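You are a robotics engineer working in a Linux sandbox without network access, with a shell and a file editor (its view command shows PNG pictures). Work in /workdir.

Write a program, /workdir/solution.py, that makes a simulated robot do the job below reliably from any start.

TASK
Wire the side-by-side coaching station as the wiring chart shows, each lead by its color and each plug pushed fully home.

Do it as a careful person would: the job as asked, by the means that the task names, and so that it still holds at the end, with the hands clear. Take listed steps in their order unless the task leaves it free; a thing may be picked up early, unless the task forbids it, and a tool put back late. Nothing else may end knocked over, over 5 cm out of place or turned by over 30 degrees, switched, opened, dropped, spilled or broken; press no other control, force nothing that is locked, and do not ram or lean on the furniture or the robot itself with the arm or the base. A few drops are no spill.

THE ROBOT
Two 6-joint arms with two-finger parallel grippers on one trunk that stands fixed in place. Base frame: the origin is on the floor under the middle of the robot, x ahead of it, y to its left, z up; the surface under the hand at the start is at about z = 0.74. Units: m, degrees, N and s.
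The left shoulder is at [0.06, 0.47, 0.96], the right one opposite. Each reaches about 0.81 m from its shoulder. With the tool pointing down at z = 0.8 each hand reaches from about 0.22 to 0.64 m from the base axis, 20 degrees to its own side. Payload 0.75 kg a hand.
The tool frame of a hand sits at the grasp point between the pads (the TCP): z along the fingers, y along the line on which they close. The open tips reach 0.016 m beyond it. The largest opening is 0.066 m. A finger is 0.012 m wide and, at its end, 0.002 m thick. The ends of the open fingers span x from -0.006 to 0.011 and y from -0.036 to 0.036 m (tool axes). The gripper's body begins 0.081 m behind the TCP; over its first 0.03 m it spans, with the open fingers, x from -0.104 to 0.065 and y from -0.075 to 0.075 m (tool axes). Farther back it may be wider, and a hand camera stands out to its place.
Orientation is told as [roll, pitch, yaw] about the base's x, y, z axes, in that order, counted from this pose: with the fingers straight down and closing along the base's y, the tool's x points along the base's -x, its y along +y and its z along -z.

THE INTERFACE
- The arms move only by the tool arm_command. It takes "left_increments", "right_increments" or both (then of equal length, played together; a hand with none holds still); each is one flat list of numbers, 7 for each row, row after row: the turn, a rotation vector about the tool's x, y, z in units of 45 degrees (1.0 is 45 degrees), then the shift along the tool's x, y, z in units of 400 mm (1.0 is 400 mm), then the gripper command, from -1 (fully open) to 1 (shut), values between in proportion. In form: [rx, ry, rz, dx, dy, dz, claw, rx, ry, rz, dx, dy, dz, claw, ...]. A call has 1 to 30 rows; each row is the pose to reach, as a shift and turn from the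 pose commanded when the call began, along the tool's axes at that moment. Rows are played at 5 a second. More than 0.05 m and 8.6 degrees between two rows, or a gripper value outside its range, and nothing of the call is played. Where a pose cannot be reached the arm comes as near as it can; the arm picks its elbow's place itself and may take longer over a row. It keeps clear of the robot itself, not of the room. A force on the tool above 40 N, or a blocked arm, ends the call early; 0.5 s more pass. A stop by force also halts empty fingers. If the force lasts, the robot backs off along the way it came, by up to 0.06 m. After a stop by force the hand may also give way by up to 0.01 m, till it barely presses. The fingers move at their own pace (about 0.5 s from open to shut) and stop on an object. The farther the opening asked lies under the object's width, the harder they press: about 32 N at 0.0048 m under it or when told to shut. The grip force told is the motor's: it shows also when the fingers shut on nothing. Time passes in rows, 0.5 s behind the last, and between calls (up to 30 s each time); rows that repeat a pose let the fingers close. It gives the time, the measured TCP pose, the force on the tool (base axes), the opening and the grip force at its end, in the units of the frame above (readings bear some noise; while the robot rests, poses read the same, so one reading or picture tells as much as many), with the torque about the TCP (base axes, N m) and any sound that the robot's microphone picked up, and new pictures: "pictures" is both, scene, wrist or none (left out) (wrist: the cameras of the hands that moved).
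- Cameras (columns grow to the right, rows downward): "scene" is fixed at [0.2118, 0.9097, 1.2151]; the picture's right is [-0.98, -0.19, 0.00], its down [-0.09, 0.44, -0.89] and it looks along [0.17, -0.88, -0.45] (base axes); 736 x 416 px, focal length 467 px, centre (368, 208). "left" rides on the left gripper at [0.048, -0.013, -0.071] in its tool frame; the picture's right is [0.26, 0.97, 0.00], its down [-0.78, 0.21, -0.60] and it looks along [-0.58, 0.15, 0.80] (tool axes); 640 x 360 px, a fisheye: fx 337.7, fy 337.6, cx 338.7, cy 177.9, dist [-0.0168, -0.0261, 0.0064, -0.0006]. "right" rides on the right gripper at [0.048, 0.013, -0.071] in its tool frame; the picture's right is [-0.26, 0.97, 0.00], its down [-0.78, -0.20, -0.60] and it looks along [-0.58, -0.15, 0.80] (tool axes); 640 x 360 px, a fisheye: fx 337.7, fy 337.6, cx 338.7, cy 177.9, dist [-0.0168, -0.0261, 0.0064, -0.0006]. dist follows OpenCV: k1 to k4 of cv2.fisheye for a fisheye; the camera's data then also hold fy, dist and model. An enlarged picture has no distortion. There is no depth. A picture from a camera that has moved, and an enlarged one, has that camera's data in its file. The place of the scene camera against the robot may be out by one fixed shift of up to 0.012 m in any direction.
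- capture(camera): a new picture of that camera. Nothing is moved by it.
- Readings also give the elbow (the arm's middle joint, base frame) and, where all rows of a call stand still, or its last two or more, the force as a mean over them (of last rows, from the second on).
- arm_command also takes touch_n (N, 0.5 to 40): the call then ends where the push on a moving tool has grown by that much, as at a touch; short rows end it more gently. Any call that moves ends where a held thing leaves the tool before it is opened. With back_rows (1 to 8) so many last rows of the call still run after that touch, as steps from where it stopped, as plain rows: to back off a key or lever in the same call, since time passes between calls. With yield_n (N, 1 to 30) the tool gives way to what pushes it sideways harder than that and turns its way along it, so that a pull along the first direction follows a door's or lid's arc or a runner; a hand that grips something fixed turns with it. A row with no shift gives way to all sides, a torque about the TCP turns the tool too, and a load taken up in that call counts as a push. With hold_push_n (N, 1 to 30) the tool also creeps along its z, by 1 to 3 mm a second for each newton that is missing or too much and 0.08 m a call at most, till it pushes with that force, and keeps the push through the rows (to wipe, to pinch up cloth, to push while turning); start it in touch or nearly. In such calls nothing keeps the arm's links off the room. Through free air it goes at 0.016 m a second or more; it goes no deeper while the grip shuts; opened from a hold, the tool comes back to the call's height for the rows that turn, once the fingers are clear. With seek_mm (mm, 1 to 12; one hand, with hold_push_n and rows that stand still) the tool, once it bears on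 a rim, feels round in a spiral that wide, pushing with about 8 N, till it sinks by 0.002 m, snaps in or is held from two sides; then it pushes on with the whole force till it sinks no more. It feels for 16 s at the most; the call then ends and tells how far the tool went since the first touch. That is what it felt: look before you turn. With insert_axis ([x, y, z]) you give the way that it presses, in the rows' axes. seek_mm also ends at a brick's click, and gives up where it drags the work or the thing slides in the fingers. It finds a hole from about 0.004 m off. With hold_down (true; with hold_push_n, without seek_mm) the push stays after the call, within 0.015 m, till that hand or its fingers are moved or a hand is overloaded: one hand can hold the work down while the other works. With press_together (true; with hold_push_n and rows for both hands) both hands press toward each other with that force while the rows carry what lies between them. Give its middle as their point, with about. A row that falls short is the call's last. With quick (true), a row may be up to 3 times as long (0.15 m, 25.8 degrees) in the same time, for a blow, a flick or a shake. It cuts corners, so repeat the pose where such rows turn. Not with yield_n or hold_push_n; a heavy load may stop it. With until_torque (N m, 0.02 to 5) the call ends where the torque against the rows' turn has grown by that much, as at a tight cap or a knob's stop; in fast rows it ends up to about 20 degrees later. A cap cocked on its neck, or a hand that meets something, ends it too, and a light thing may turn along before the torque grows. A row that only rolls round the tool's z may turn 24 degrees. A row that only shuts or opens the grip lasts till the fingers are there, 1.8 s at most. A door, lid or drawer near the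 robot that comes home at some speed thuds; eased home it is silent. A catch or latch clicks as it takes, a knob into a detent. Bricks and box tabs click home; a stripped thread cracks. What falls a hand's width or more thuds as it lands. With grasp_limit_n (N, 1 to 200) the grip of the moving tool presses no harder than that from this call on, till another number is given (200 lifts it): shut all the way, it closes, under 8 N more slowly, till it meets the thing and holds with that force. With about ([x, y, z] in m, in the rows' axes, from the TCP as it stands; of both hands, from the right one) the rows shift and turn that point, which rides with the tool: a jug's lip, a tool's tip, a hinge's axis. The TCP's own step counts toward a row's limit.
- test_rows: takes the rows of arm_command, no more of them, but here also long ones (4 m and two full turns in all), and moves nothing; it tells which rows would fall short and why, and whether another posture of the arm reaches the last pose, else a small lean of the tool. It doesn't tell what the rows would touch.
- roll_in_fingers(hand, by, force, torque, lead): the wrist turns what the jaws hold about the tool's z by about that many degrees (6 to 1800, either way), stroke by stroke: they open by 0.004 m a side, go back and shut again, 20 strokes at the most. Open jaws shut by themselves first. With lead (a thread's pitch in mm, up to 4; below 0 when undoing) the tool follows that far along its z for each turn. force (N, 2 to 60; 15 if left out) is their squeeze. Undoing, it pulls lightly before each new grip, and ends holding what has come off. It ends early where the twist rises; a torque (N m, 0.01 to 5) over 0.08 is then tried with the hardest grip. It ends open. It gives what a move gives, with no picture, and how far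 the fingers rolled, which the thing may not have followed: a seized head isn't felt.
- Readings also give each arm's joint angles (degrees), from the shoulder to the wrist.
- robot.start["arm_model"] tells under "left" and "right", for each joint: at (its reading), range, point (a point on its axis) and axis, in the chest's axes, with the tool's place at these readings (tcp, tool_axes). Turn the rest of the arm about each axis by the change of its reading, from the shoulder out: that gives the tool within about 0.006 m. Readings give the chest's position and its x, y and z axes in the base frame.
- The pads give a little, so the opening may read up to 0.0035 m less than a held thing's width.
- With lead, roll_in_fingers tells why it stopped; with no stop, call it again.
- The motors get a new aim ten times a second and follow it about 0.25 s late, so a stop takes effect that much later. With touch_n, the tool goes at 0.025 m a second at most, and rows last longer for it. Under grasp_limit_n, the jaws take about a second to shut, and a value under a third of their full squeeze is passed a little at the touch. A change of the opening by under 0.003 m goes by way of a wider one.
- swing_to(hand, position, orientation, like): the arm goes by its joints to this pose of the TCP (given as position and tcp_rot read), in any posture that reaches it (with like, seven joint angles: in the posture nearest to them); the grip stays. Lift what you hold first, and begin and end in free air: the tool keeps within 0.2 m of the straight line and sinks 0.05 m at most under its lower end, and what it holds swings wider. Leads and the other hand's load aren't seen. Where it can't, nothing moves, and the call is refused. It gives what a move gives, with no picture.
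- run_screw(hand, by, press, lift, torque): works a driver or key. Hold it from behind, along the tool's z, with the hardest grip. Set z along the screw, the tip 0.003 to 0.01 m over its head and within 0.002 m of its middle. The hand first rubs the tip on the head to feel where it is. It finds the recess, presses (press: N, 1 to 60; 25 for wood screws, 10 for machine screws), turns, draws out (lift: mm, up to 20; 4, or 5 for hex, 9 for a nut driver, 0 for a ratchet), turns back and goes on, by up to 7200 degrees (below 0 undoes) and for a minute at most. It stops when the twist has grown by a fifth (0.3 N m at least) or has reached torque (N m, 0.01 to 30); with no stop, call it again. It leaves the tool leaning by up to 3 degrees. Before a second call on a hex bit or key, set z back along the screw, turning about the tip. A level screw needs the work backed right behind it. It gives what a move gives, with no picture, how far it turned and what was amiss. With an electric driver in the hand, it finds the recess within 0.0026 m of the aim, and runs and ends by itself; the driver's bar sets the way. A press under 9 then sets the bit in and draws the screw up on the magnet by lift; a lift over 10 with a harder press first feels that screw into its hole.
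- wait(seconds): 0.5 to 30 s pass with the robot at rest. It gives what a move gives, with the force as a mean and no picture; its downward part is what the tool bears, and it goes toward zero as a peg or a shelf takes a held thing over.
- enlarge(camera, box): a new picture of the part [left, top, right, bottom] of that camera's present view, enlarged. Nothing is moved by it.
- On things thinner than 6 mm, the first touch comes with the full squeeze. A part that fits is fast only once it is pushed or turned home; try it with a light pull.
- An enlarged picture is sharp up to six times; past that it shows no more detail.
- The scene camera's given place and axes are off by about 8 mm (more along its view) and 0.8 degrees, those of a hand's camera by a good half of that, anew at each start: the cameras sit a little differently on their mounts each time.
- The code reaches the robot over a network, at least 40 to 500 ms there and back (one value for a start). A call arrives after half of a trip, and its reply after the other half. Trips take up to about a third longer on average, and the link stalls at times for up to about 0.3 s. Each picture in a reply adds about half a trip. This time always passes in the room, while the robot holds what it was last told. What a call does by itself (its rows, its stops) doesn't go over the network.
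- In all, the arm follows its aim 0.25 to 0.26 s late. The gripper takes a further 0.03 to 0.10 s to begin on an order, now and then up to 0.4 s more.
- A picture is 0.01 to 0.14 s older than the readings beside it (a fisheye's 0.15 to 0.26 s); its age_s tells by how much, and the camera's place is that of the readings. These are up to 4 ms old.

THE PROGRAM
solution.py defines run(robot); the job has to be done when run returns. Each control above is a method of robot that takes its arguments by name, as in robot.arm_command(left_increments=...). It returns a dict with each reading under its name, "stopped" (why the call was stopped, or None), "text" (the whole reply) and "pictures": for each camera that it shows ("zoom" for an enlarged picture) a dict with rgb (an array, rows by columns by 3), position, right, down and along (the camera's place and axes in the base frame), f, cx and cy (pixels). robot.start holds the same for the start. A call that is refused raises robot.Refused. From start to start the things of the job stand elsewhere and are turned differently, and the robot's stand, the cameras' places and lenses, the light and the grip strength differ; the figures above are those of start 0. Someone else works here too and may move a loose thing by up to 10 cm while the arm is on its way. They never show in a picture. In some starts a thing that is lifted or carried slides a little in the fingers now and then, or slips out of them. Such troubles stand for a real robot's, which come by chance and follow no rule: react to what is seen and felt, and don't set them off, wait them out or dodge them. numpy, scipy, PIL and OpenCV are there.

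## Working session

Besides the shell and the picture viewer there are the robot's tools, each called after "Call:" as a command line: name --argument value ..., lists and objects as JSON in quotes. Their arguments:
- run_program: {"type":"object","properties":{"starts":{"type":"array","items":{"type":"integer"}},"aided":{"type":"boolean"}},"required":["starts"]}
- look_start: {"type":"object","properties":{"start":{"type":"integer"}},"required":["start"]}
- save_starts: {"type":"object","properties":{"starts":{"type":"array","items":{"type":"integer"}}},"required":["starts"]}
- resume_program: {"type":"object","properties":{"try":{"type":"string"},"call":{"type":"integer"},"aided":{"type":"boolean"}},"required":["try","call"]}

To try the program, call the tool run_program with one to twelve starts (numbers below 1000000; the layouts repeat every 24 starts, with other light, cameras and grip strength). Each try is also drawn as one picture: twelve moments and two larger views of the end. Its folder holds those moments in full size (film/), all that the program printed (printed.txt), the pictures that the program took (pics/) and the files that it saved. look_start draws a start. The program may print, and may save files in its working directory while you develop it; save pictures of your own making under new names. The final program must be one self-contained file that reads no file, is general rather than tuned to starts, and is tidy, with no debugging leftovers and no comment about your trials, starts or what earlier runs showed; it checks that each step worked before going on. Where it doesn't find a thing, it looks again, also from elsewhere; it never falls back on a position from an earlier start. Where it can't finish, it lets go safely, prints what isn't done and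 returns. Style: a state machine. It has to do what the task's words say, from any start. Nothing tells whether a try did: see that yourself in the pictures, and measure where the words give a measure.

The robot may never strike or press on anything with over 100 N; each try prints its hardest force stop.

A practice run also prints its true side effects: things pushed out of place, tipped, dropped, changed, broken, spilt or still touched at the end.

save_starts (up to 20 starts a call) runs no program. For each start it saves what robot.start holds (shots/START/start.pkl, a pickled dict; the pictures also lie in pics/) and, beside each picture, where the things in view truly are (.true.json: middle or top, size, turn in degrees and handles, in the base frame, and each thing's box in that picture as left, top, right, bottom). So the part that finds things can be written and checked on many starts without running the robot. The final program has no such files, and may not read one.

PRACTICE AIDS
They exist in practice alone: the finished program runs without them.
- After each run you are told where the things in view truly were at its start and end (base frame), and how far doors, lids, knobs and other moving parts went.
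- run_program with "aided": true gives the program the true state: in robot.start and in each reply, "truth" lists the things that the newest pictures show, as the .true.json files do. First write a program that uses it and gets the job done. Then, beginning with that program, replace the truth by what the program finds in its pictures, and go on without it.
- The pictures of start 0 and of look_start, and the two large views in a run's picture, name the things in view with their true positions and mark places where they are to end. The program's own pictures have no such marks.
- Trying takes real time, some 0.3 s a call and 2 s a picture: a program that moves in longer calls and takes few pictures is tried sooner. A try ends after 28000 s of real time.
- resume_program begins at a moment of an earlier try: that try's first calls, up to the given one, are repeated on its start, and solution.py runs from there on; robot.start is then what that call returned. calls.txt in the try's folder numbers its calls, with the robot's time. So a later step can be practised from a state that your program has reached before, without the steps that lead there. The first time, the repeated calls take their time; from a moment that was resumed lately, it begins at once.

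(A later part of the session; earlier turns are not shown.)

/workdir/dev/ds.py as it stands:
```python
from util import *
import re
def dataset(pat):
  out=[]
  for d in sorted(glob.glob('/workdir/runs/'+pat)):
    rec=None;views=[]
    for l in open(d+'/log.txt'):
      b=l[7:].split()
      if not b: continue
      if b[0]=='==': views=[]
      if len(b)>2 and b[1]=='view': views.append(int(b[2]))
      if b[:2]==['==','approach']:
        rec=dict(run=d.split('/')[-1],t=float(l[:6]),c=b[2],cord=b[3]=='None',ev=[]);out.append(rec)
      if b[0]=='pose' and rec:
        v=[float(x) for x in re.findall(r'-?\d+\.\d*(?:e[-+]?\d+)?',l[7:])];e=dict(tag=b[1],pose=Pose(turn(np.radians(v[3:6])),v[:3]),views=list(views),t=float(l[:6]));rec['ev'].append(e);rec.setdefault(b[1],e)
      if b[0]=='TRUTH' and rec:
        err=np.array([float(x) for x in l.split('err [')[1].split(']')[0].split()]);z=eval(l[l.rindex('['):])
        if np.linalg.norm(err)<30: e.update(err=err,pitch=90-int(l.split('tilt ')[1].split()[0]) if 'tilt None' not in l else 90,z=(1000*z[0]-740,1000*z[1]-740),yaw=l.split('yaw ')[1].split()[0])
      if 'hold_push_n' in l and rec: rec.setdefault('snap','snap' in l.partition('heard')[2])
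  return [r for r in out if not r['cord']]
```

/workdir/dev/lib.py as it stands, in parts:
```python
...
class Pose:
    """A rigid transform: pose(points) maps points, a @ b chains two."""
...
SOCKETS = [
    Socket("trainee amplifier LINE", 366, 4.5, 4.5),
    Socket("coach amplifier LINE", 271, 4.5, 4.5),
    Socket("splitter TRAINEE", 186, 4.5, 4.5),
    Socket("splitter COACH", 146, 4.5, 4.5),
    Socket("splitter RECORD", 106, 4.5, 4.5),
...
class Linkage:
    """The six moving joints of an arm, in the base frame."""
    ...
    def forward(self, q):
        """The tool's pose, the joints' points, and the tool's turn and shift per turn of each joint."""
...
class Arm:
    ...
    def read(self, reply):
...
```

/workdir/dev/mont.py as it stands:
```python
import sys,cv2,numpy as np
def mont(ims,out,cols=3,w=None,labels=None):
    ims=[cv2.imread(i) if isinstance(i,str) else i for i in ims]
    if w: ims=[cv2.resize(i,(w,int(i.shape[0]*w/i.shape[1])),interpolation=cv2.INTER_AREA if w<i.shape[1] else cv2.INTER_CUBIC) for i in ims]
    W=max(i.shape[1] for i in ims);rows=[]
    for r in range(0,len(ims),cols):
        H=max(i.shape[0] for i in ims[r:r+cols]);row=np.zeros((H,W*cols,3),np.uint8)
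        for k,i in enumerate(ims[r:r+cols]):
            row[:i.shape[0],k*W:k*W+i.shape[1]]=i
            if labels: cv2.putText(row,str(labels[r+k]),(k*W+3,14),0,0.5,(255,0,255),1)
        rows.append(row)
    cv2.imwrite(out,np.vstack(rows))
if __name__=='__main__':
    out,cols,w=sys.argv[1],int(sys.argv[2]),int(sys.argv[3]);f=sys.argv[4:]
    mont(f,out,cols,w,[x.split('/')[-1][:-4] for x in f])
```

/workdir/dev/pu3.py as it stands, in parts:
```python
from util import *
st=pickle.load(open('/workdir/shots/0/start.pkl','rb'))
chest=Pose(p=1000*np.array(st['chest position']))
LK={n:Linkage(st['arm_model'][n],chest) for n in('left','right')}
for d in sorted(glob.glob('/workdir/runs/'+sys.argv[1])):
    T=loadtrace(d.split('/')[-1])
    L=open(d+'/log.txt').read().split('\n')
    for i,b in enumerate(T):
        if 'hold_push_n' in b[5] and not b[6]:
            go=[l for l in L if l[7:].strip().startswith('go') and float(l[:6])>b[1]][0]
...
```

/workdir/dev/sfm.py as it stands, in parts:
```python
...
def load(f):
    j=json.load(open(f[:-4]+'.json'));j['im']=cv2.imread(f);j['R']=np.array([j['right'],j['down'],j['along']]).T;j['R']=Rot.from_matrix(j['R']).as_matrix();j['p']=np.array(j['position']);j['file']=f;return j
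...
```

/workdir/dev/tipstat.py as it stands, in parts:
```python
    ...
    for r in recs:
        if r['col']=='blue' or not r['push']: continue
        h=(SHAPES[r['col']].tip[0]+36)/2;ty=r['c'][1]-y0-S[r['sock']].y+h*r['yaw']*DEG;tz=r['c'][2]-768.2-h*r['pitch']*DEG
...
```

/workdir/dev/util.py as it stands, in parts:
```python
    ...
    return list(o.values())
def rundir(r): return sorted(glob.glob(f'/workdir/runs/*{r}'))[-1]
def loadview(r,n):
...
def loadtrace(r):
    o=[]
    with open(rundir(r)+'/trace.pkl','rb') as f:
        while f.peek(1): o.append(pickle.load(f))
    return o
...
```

```bash
cd /workdir/dev; sed -e "s/if r\['col'\]=='blue' or not r\['push'\]: continue/if not r['push']: continue/" -e '/^for r in rows:/,$d' tipstat.py > tipstat2.py; cat >> tipstat2.py <<'E'
rows=[r for r in rows if abs(r[5])<4 and abs(r[6])<4]
for c in('red','green','yellow','black','blue','white'):
  for a in'lr':
    A=np.array([(r[5]-r[9],r[6]-r[10],r[9],r[10]) for r in rows if r[2]==c and r[4]==a])
    if len(A): print(c,a,len(A),'bias y,z | believed y,z',A.mean(0),'sd',A.std(0))
S={s.name:s for s in SOCKETS}
for kind in('red green yellow','black blue white'):
  R=[r for r in rows if r[2] in kind and abs(S[r[3]].y)<200]
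  print(kind,len(R))
  for name,f in(('own-side y',lambda r:r[5]*(1 if r[4]=='l' else -1)),('z',lambda r:r[6])):
    for lo,hi in((-9,-1),(-1,-.5),(-.5,0),(0,.5),(.5,1),(1,9)):
        Q=[r for r in R if lo<=f(r)<hi]
        if Q: print('   ',name,lo,hi,len(Q),'ok %.2f'%np.mean([r[-1] for r in Q]),'quick %.2f'%np.mean([r[-1] and r[-2]<7 for r in Q]))
E
python tipstat2.py '01[56]*'
```

```text
red l 19 bias y,z | believed y,z [-0.11 -0.47 -0.17 -0.24] sd [0.49 0.44 0.43 0.46]
red r 29 bias y,z | believed y,z [-0.25 -0.19  0.24 -0.09] sd [0.53 0.44 0.56 0.61]
green l 45 bias y,z | believed y,z [-0.1  -0.04  0.01 -0.39] sd [0.46 0.65 0.49 0.41]
yellow l 42 bias y,z | believed y,z [-0.12  0.03  0.05 -0.34] sd [0.49 0.56 0.42 0.44]
black l 32 bias y,z | believed y,z [-0.28  0.91 -0.19 -0.16] sd [0.43 0.62 0.53 0.49]
black r 19 bias y,z | believed y,z [-0.22  0.44  0.11  0.07] sd [0.58 0.76 0.59 0.53]
blue r 4 bias y,z | believed y,z [-0.04  0.65 -0.   -0.42] sd [0.29 0.4  0.29 0.21]
white r 40 bias y,z | believed y,z [ 0.01  0.51  0.02 -0.32] sd [0.41 0.46 0.41 0.41]
red green yellow 91
    own-side y -9 -1 4 ok 0.75 quick 0.50
    own-side y -1 -0.5 15 ok 0.87 quick 0.73
    own-side y -0.5 0 15 ok 0.67 quick 0.40
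    own-side y 0 0.5 45 ok 0.78 quick 0.47
    own-side y 0.5 1 3 ok 0.33 quick 0.33
    own-side y 1 9 9 ok 1.00 quick 0.78
    z -9 -1 22 ok 0.50 quick 0.50
    z -1 -0.5 25 ok 0.88 quick 0.72
    z -0.5 0 26 ok 0.88 quick 0.54
    z 0 0.5 10 ok 0.80 quick 0.10
    z 0.5 1 6 ok 0.83 quick 0.33
    z 1 9 2 ok 1.00 quick 1.00
black blue white 54
    own-side y -9 -1 3 ok 0.33 quick 0.33
    own-side y -1 -0.5 18 ok 0.61 quick 0.56
    own-side y -0.5 0 13 ok 0.69 quick 0.54
    own-side y 0 0.5 12 ok 0.83 quick 0.67
    own-side y 0.5 1 4 ok 1.00 quick 0.50
    own-side y 1 9 4 ok 1.00 quick 1.00
    z -9 -1 1 ok 1.00 quick 0.00
    z -1 -0.5 5 ok 0.80 quick 0.60
    z -0.5 0 8 ok 1.00 quick 1.00
    z 0 0.5 8 ok 0.75 quick 0.62
    z 0.5 1 17 ok 0.71 quick 0.53
    z 1 9 15 ok 0.53 quick 0.47
```

```bash
cd /workdir/dev; cp -r ../src src_v5; cat ../src/00_head.py ../src/20_view.py; sed -n 1,55p ../src/10_models.py
```

```text
"""Wires the side-by-side coaching station.

Lengths are in mm and angles in radians. The station's frame has its origin on the table under the
devices' common front face: x points into the sockets, y to the left and z up.
"""
from collections import Counter
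from dataclasses import dataclass, replace
from functools import cached_property, lru_cache
from itertools import combinations, product

import cv2
import numpy as np
from scipy import ndimage
from scipy.spatial.transform import Rotation

DEG = np.pi / 180
X, Y, Z = np.eye(3)


# ---------------------------------------------------------------- geometry

def unit(v):
    return v / np.maximum(np.linalg.norm(v, axis=-1, keepdims=True), 1e-12)


def turn(rotvec):
    return Rotation.from_rotvec(rotvec).as_matrix()


def rotvec(matrix):
    return Rotation.from_matrix(matrix).as_rotvec()


def wrap(angle):
    return (angle + np.pi) % (2 * np.pi) - np.pi


def grid(xs, ys, zs):
    return np.array(list(product(xs, ys, zs)), float)


class Pose:
    """A rigid transform: pose(points) maps points, a @ b chains two."""

    def __init__(self, R=np.eye(3), p=(0, 0, 0)):
        self.R, self.p = np.array(R, float), np.array(p, float)

    def __call__(self, points):
        return np.asarray(points) @ self.R.T + self.p

    def __matmul__(self, other):
        return Pose(self.R @ other.R, self(other.p))

    @property
    def inv(self):
        return Pose(self.R.T, -self.p @ self.R)

    @property
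    def heading(self):
        return np.arctan2(self.R[1, 0], self.R[0, 0])

    def shifted(self, shift):
        return Pose(self.R, self.p + shift)

    def moved(self, step):
        """This pose after a step (turn, shift) along its own axes."""
        return self @ Pose(turn(step[:3]), step[3:])

    def step_to(self, other):
        return np.r_[rotvec(self.R.T @ other.R), (other.p - self.p) @ self.R]


def spread(turns, shifts):
    """Standard deviations of a step, from degrees and millimetres."""
    return np.r_[np.broadcast_to(turns, 3) * DEG, np.broadcast_to(shifts, 3)]


def rounded_box(low, high, radius=0.0):
    """Points whose convex hull is a box with rounded edges."""
    low, high = np.array(low, float), np.array(high, float)
    signs = grid(*[(-1, 1)] * 3)[:, None]
    bulge = unit(grid(*[(0, 0.45, 1)] * 3)[1:]) if radius else np.zeros((1, 3))
    return ((low + high) / 2 + signs * ((high - low) / 2 - radius + radius * bulge)).reshape(-1, 3)


def lathe(*rings):
    """Points on rings (x, radius) round the x axis."""
    a = np.linspace(0, 2 * np.pi, 36, endpoint=False)
    return np.vstack([np.c_[np.full_like(a, x), r * np.cos(a), r * np.sin(a)] for x, r in rings])


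# ---------------------------------------------------------------- pictures

# The mix of red, green and blue that is high on each colour once the table is made grey.
COLOUR_MIX = {"green": (-1, 1, 0), "red": (1, -1, 0), "yellow": (0.3, 0.5, -0.8), "blue": (-0.6, 0, 0.6),
              "black": (-0.4, -0.4, 0), "white": (0, 0.3, 0.7), "metal": (0, 0.4, 0.6)}


def ramp(value, low, high):
    return np.clip((value - low) / (high - low), 0, 1)


def sample(image, uv, outside=0.0):
    """The image's values at pixel places of any array shape."""
    flat = np.asarray(uv, np.float32).reshape(-1, 2) - 0.5
    rows = np.resize(flat, (len(flat) // 1024 + 1, 1024, 2))
    values = cv2.remap(image, rows, None, cv2.INTER_LINEAR, borderValue=(outside,) * 4)
    return values.reshape(-1, *image.shape[2:])[:len(flat)].reshape(uv.shape[:-1] + image.shape[2:])


def doubled(u, v):
    """Vectors at twice the angle of these, which makes opposite ones alike."""
    return np.stack([u * u - v * v, 2 * u * v], axis=-1)


def colour_map(image, colour):
    """How much (0 to 1) each pixel of an image, in which the table reads 1, is of that colour."""
    r, g, b = np.moveaxis(np.log(image + 0.05), -1, 0)
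    if colour == "green":
        return ramp(g - r, 0.2, 0.5) * ramp(g - b, -0.15, 0.05)
    if colour == "red":
        return ramp(r - g, 0.3, 0.6)
    if colour == "yellow":
        return ramp(g - b, 0.3, 0.65) * ramp(abs(r - g - 0.1), 0.45, 0.3) * ramp(r, -0.7, -0.4)
    if colour == "blue":
        return ramp(b - r, 0.6, 1.0) * ramp(b - g, 0.1, 0.3)
    plain = ramp(abs(r - g + 0.05), 0.45, 0.25)
    if colour == "black":
        return ramp(r, -0.28, -0.62) * plain * ramp(b - r, 0.95, 0.65)
    return ramp(b, 0.1, 0.35) * ramp(g, -0.1, 0.1) * plain * ramp(b - r, 0.85, 0.6)


def remembered(method):
    """Has a view's method work out each of its maps only once."""
    def recall(view, key):
        if (method, key) not in view.maps:
            view.maps[method, key] = method(view, key)
        return view.maps[method, key]
    return recall


class View:
    """An undistorted picture with its camera's pose. `hidden` marks the robot in it, `built` the devices."""

    def __init__(self, picture, pose):
        self.rgb, self.pose, self.f = picture["rgb"], pose, picture["f"]
        self.centre = np.array([picture["cx"], picture["cy"]])
        self.hidden = self.built = np.zeros(self.rgb.shape[:2], np.uint8)
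        self.maps = {}

    @cached_property
    def bare(self):
        """The pixels that may show the bare table."""
        r, g, b = np.moveaxis(cv2.blur(self.rgb, (3, 3)) + np.float32(1), -1, 0)
        return (r > 1.05 * g) & (r < 1.45 * g) & (b > 0.5 * g) & (b < 0.92 * g) & (g > 60) & (self.hidden | self.built == 0)

    @cached_property
    def image(self):
        """The picture divided by the table's colour."""
        table = np.median(self.rgb[self.bare][::7], axis=0) if self.bare.sum() > 3000 else (165, 140, 100)
        return self.rgb / np.float32(table)

    @cached_property
    def even(self):
        """The image with the light on the table evened out."""
        light = self.image[..., 0]
        table = np.float32(self.bare & (light > 0.55) & (abs(self.image[..., 2] - light) < 0.15 * light))
        total, count = (abs(cv2.stackBlur(layer, (121, 121))) + 0.01 for layer in (light * table, table))
        return cv2.GaussianBlur(self.image, (0, 0), 0.7) * (count / total)[..., None]

    @remembered
    def slopes(self, blur):
        """How steeply the shade changes at each pixel, and which way: as a unit vector at twice that angle."""
        shade = cv2.GaussianBlur(np.log(self.image + 0.15), (0, 0), blur)
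        dx, dy = cv2.Sobel(shade, -1, 1, 0) / 8, cv2.Sobel(shade, -1, 0, 1) / 8
        ways = doubled(dx, dy).sum(axis=2)
        return np.linalg.norm(ways, axis=2) ** 0.5, unit(ways)

    @remembered
    def crisp_edges(self, width):
        strength, way = self.slopes(1.2)
        crisp = np.maximum(strength - cv2.GaussianBlur(strength, (0, 0), 2.5) - 0.3 * np.median(strength), 0) * (self.hidden == 0)
        return cv2.GaussianBlur(way * (crisp / (crisp + 0.012))[..., None], (0, 0), width) * (width + 0.5)

    @cached_property
    def soft_edges(self):
        strength, way = self.slopes(1.2)
        return cv2.GaussianBlur(way * ((self.hidden == 0) * strength ** 2 / (strength ** 2 + 0.0004))[..., None], (0, 0), 1.5)

    @remembered
    def likeness(self, colour):
        return np.float32(colour_map(self.even, colour))

    @remembered
    def tone(self, colour):
        """A map that steps up into a thing of that colour, in light and in shade."""
        if colour == "white":
            return 0.4 * self.likeness(colour) + 1.5 * np.log(np.minimum(self.even[..., 2], 1.5 * self.even[..., 0]) + 0.05)
        if colour == "black":
            return 0.4 * self.likeness(colour) - 0.9 * np.log(self.even[..., 0] + 0.05)
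        return self.likeness(colour)

    def project(self, points):
        local = self.pose.inv(points)
        return local[..., :2] / np.maximum(local[..., 2:], 1.0) * self.f + self.centre

    def pixels_per_mm(self, points):
        return self.f / np.maximum(self.pose.inv(points)[..., 2], 1.0)

    def apart(self, first, second):
        """How far apart two points seem from here."""
        return np.linalg.norm(self.project(first) - self.project(second)) / self.pixels_per_mm(first)

    def shows(self, points):
        return sample(self.hidden, self.project(points), 255) == 0

    def shows_well(self, points):
        """Which of these places on the table are in plain sight, near enough and not seen too flat."""
        detail = self.pixels_per_mm(points) * unit(self.pose.p - points)[..., 2]
        return (sample(self.hidden | self.built, self.project(points), 255) == 0) & (detail > 0.85)

    def hull(self, points):
        """Indices of the points that form the convex outline, and their pixel places."""
        uv = self.project(points)
        order = cv2.convexHull(uv.astype(np.float32), returnPoints=False).ravel()
        return order, uv[order]

    def cover(self, parts, margin):
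        """A mask of what the parts cover, and `margin` mm round it."""
        mask = np.zeros_like(self.hidden)
        for part in parts:
            if self.pose.inv(part.points)[:, 2].max() > 1.0:
                corners = np.int32(np.clip(self.hull(part.points)[1], -30000, 30000))
                width = 2 * margin * self.pixels_per_mm(part.points).min()
                cv2.fillConvexPoly(mask, corners, 255)
                cv2.polylines(mask, [corners], True, 255, int(np.clip(width, 1, 200)))
        return mask

    def on_level(self, uv, height):
        """The points at this height above the table that show at these pixels."""
        rays = np.c_[(uv - self.centre) / self.f, np.ones(len(uv))] @ self.pose.R.T
        return self.pose.p + rays * (height - self.pose.p[2]) / np.minimum(rays[:, 2:], -1e-3)

    def outline(self, parts, spacing):
        """For each part, its visible outline: points, and outward normals in the picture."""
        hulls = [self.hull(part.points) for part in parts]
        sides = [unit(np.roll(uv, -1, axis=0) - uv)[:, ::-1] * (1, -1) for _, uv in hulls]
        distances = [np.linalg.norm(part.points.mean(axis=0) - self.pose.p) for part in parts]
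        for i, (part, (order, _)) in enumerate(zip(parts, hulls)):
            corners = part.points[np.r_[order, order[0]]]
            if self.pose.inv(corners)[:, 2].min() < 5.0:
                continue
            scale = self.pixels_per_mm(corners.mean(axis=0))
            run = np.r_[0, np.cumsum(np.linalg.norm(np.diff(self.project(corners), axis=0), axis=1))]
            marks = np.arange(0.5 * spacing * scale, run[-1], spacing * scale)
            points = np.stack([np.interp(marks, run, corners[:, k]) for k in range(3)], axis=1)
            normals = sides[i][np.searchsorted(run, marks) - 1]
            keep = self.shows(points)
            for j, (_, uv) in enumerate(hulls):
                if j != i and (distances[j] < distances[i] or "metal" not in (part.colour, parts[j].colour)):
                    beyond = self.project(points) @ sides[j].T - np.sum(uv * sides[j], axis=1)
                    keep &= beyond.max(axis=1) > 0.3 * scale
            if keep.any():
                yield part.colour, points[keep], normals[keep]

    def planes(self, uv, normals):
        """The planes through the camera that show as lines through uv with these normals."""
        tilt = -np.sum((uv - self.centre) * normals, axis=1) / self.f
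        across = unit(np.c_[normals, tilt]) @ self.pose.R.T
        return np.c_[across, across @ self.pose.p]

    def edge_clues(self, parts, spacing, reach):
        """Rows (point, plane, weight): each outline point lies in the plane of the edge found by it."""
        clues = [np.zeros((0, 8))]
        for colour, points, normals in self.outline(parts, spacing):
            span = max(reach * self.pixels_per_mm(points).mean(), 2.5)
            step = max(0.5, span / 20)
            offsets = np.arange(-np.ceil(span / step) - 4, np.ceil(span / step) + 5) * step
            uv = self.project(points)
            lines = uv[:, None] + offsets[:, None] * normals[:, None]
            beside = normals[:, None, ::-1] * (1, -1)
            strips = np.mean([sample(self.image, lines + k * beside) for k in (-2, -1, 0, 1, 2)], axis=0)
            slope = -ndimage.gaussian_filter1d(strips @ COLOUR_MIX[colour], 1.5, axis=1, order=1)
            if colour == "metal":
                slope = abs(slope)
            slope *= 1 - ndimage.maximum_filter1d(sample(self.hidden, lines, 255), 9, axis=1) / 255
            slope /= strips.mean(axis=(1, 2))[:, None] + 0.2
            crest = (slope >= np.roll(slope, 1, 1)) & (slope > np.roll(slope, -1, 1)) & (abs(offsets) <= span)
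            score = np.sqrt(np.maximum(slope, 0)) * crest * np.exp(-0.7 * (offsets / span) ** 2)
            rows, best = np.arange(len(uv)), np.clip(score.argmax(axis=1), 1, len(offsets) - 2)
            before, peak, after = (slope[rows, best + k] for k in (-1, 0, 1))
            found = offsets[best] + step * 0.5 * (after - before) / np.maximum(2 * peak - before - after, 1e-6)
            weight = ramp(peak, 0.005, 0.025) * crest[rows, best]
            found = np.where(weight > 0, found, 0)
            clues.append(np.c_[points, self.planes(uv + found[:, None] * normals, normals), weight])
        return np.vstack(clues)


def misfit(clues):
    return np.sum(clues[:, :3] * clues[:, 3:6], axis=1) - clues[:, 6]


def solve_pose(clues, pose, prior, sigma, noise):
    """Moves a thing, whose points the clues give at `pose`, onto their planes: (pose, covariance)."""
    local, across = pose.inv(clues[:, :3]), clues[:, 3:6]
    for loose in (4, 2, 1, 1, 1):
        miss = np.sum(pose(local) * across, axis=1) - clues[:, 6]
        weight = clues[:, 7] / (1 + (miss / (2 * noise * loose)) ** 2) ** 2 / (3 * noise) ** 2
        slopes = np.c_[np.cross(local, across @ pose.R), across @ pose.R]
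        covariance = np.linalg.inv(slopes.T * weight @ slopes + np.diag(sigma ** -2))
        pose = pose.moved(covariance @ (pose.step_to(prior) / sigma ** 2 - slopes.T @ (weight * miss)))
    return pose, covariance


class Match:
    """Scores steps from a pose: each part's colour inside its outline and not outside, and edges along it."""

    def __init__(self, view, parts, pose, depths, spacing):
        self.view, self.pose, self.colours = view, pose, []
        points, normals = [np.zeros((0, 3))], [np.zeros((0, 2))]
        for colour, rim, across in view.outline([part.at(pose) for part in parts], spacing):
            points.append(rim)
            normals.append(across)
            if colour != "metal":
                out = view.planes(view.project(rim), across)[:, :3]
                inner, outer = (pose.inv(np.vstack([rim + side * d * out for d in depths])) for side in (-1, 1))
                self.colours.append((colour, inner, outer))
        self.rim, self.ways, self.layers = pose.inv(np.vstack(points)), doubled(*np.vstack(normals).T), len(depths)
        self.edges = view.crisp_edges(int(np.clip(0.6 * depths[0] * view.pixels_per_mm(pose.p), 1, 8)))
        self.full_marks = 2 * max(len(self.rim), 12)

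    def contrast(self, colour, inner, outer):
        return sample(self.view.likeness(colour), inner) - sample(self.view.likeness(colour), outer)

    def marks(self, pixels):
        total = np.sum(np.minimum(np.sum(sample(self.edges, pixels(self.rim)) * self.ways, axis=2), 1), axis=1)
        for colour, *pair in self.colours:
            inner, outer = map(pixels, pair)
            seen = sample(self.view.hidden, inner, 255) | sample(self.view.hidden, outer, 255) == 0
            total += np.sum(self.contrast(colour, inner, outer) * seen, axis=1) / self.layers
        return total

    def scores(self, steps):
        turns = np.swapaxes(turn(steps[:, :3]), 1, 2)
        return self.marks(lambda points: self.view.project(self.pose(points @ turns + steps[:, None, 3:]))) / self.full_marks

    def search(self, sigma, tries, shrinks=(0.4, 0.3, 0.2, 0.12, 0.07, 0.04), leash=0.0):
        """The best pose that a narrowing random search finds, and its score. A step of one sigma costs `leash`."""
        def rated(steps):
            return self.scores(steps) - leash * np.linalg.norm(steps / (sigma + 1e-9), axis=1)

        random = np.random.default_rng(0)
        steps = random.normal(size=(tries, 6)) * sigma
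        for shrink in shrinks:
            best = steps[np.argsort(-rated(steps))[:10]]
            near = np.repeat(best, max(tries // 80, 6), axis=0)
            steps = np.vstack([best, near + random.normal(size=near.shape) * sigma * shrink])
        scores = rated(steps)
        return self.pose.moved(steps[scores.argmax()]), scores.max()


def fit_pose(views, parts, pose, prior, sigma, reaches, spacing):
    """Fits a thing's outline to the edges in the views: (pose, covariance, share of outline found)."""
    for reach in reaches:
        placed = [part.at(pose) for part in parts]
        clues = np.vstack([view.edge_clues(placed, spacing, reach) for view in views])
        pose, covariance = solve_pose(clues, pose, prior, sigma, reach / 6)
    found = np.sum(np.minimum(2 * clues[:, 7], 1) * (abs(misfit(clues)) < reach / 2))
    return pose, covariance, found / max(len(clues), 10)


# ---------------------------------------------------------------- what the things look like

@dataclass
class Part:
    """A convex piece of one colour."""
    colour: str
    points: np.ndarray

    def at(self, pose):
        return Part(self.colour, pose(self.points))


@dataclass(frozen=True)
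class Socket:
    name: str
    y: float
    width: float
    height: float
    face: float = 0.25  # brightness of the face round it, as a share of its rim's

    @property
    def centre(self):
        return np.array([0.0, self.y, SOCKET_HEIGHT])


@dataclass(frozen=True)
class Shape:
    """A plug: its body lies behind x = 0, with the boot behind that, and its metal tip ahead."""
    width: float
    height: float
    tip: tuple  # length, width, height
    round: bool = False

    def fits(self, socket):
        return 0 < socket.width - self.tip[1] < 2 and 0 < socket.height - self.tip[2] < 2

    @lru_cache(maxsize=None)
    def parts(self, colour):
        length, radius = self.tip[0], self.width / 2
        boot = lathe((-BODY_LENGTH, 4.0), (-BODY_LENGTH - BOOT_LENGTH, 2.7))
        if self.round:
            pin = self.tip[1] / 2
            body = lathe((-BODY_LENGTH, radius - 0.5), (1 - BODY_LENGTH, radius), (0, radius))
            tip = lathe((0, pin), *[(length - pin + pin * np.sin(a), pin * np.cos(a)) for a in (0, 0.6, 1.3)])
        else:
            body = rounded_box((-BODY_LENGTH, -radius, -self.height / 2), (0, radius, self.height / 2), 1.7)
            face = grid((0,), (-0.5, 0.5), (-0.5, 0.5)) * self.tip
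            tip = np.vstack([face, face + (length - 1.5) * X, face - np.sign(face) * 0.8 * Z + length * X])
        return [Part(colour, body), Part(colour, boot), Part("metal", tip)]

    @cached_property
    def creases(self):
        """Places along the body's edges, each with the normals of the two faces that meet there."""
        middle, half = -BODY_LENGTH / 2 * X, np.array([BODY_LENGTH, self.width, self.height]) / 2 - 0.4
        if self.round:
```

```bash
cd /workdir/dev; cat > pu4.py <<'E'
from util import *
st=pickle.load(open('/workdir/shots/0/start.pkl','rb'))
chest=Pose(p=1000*np.array(st['chest position']))
LK={n:Linkage(st['arm_model'][n],chest) for n in('left','right')}
A=[]
for d in sorted(glob.glob('/workdir/runs/'+sys.argv[1])):
    T=loadtrace(d.split('/')[-1])
    L=open(d+'/log.txt').read().split('\n')
    for i,b in enumerate(T):
        if 'hold_push_n' in b[5] and not b[6]:
            go=[l for l in L if l[7:].strip().startswith('go') and float(l[:6])>b[1]][0]
            tg=float(go[:6]);e=np.array(go[go.rindex('[')+1:-1].split(),float)
            if tg-b[1]>5: continue
            K=LK[b[0]];aim=K.forward(b[2])[0].p;rd=K.forward(b[3])[0].p;r0=K.forward(T[i-1][3])[0].p
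            true=aim+rd-r0-b[4][0]/3*X+e-rd
            s=1 if b[0]=='left' else -1
            A.append([true[0],true[1]*s,true[2],b[4][0],b[4][1]*s,b[4][2]]);print(d[-11:],b[0],round(b[1]-T[i-1][1]),np.round(A[-1],1))
A=np.array(A);print(A.mean(0),A.std(0));print(np.corrcoef(A.T)[:3,3:])
E
python pu4.py '01[456]*' | sed -E 's/ +/ /g'
```

```text
014_start25 right 18 [23.6 20. 14.2 -9.7 -9.7 2.7]
014_start26 left 13 [ 17.4 10. 4.3 -16.2 5.1 -2.3]
014_start28 right 18 [ 12.6 1.6 10.9 -11.2 3.8 -2.1]
014_start30 right 18 [ 8.9 7. 5.5 -12.8 -1.6 6.7]
014_start30 right 18 [ 18.9 12.1 7. -22.8 0.4 0.7]
014_start30 right 18 [ 10.1 6.3 4.4 -15.4 2.3 -0.5]
014_start30 right 18 [11.3 6. 9.8 -8.7 -3.1 -7.9]
014_start30 right 18 [ 13.3 6.7 12. -11.7 -0.1 -4. ]
014_start30 right 18 [ 12.2 2.4 12.1 -16.9 2.4 1.5]
014_start33 right 18 [ 7.4 1. 5.3 -7.8 0.4 -0.1]
014_start35 right 18 [19.3 7.7 12.8 -8.1 -1.5 2.3]
014_start37 right 3 [ 13.7 9.6 -4.2 -14.7 10.1 1. ]
014_start37 right 3 [ 11. 8.6 -5.8 -10.5 9.4 -0.4]
014_start41 right 5 [ 21.4 13.4 14.3 -14. 0.8 -0.4]
014_start41 right 10 [ 10.5 4.8 -0.7 -14.5 7.8 -0.1]
014_start41 right 18 [15. 14. 4.1 -9.8 -2.9 0.1]
014_start44 right 17 [ 10.5 -0.9 6.8 -12.9 2.3 -5.4]
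015_start34 left 3 [ 10.9 5.7 0.4 -17.8 11.1 -1.2]
015_start36 left 18 [ 15.2 5.5 3.2 -18.5 10.2 -0.4]
016_start67 right 17 [ 6.2 -0.8 2.8 -13. 5.5 6.4]
016_start67 right 18 [ 11.1 4.3 4.8 -16.3 -0.3 -1.5]
016_start67 left 18 [ 13.8 5.5 10.1 -11.3 1.6 2.1]
016_start67 left 3 [ 9.7 5.8 -2.2 -17.3 10.2 1.3]
016_start67 left 18 [ 17.5 11.9 7.7 -16. 0.7 0.7]
016_start67 left 18 [ 9.8 5. 8.7 -6.3 -2. 3.3]
016_start67 left 14 [ 15.6 8.7 5.5 -16.7 2.1 3.3]
016_start67 left 8 [ 7.9 2.5 14.6 0.9 -4.6 -2.5]
[ 13.15 6.85 6.23 -12.96 2.24 0.12] [4.26 4.66 5.48 4.64 5.04 3.09]
[[-0.25 -0.28 0.02]
 [-0.16 -0.31 0.15]
 [ 0.4 -0.77 -0.12]]
```

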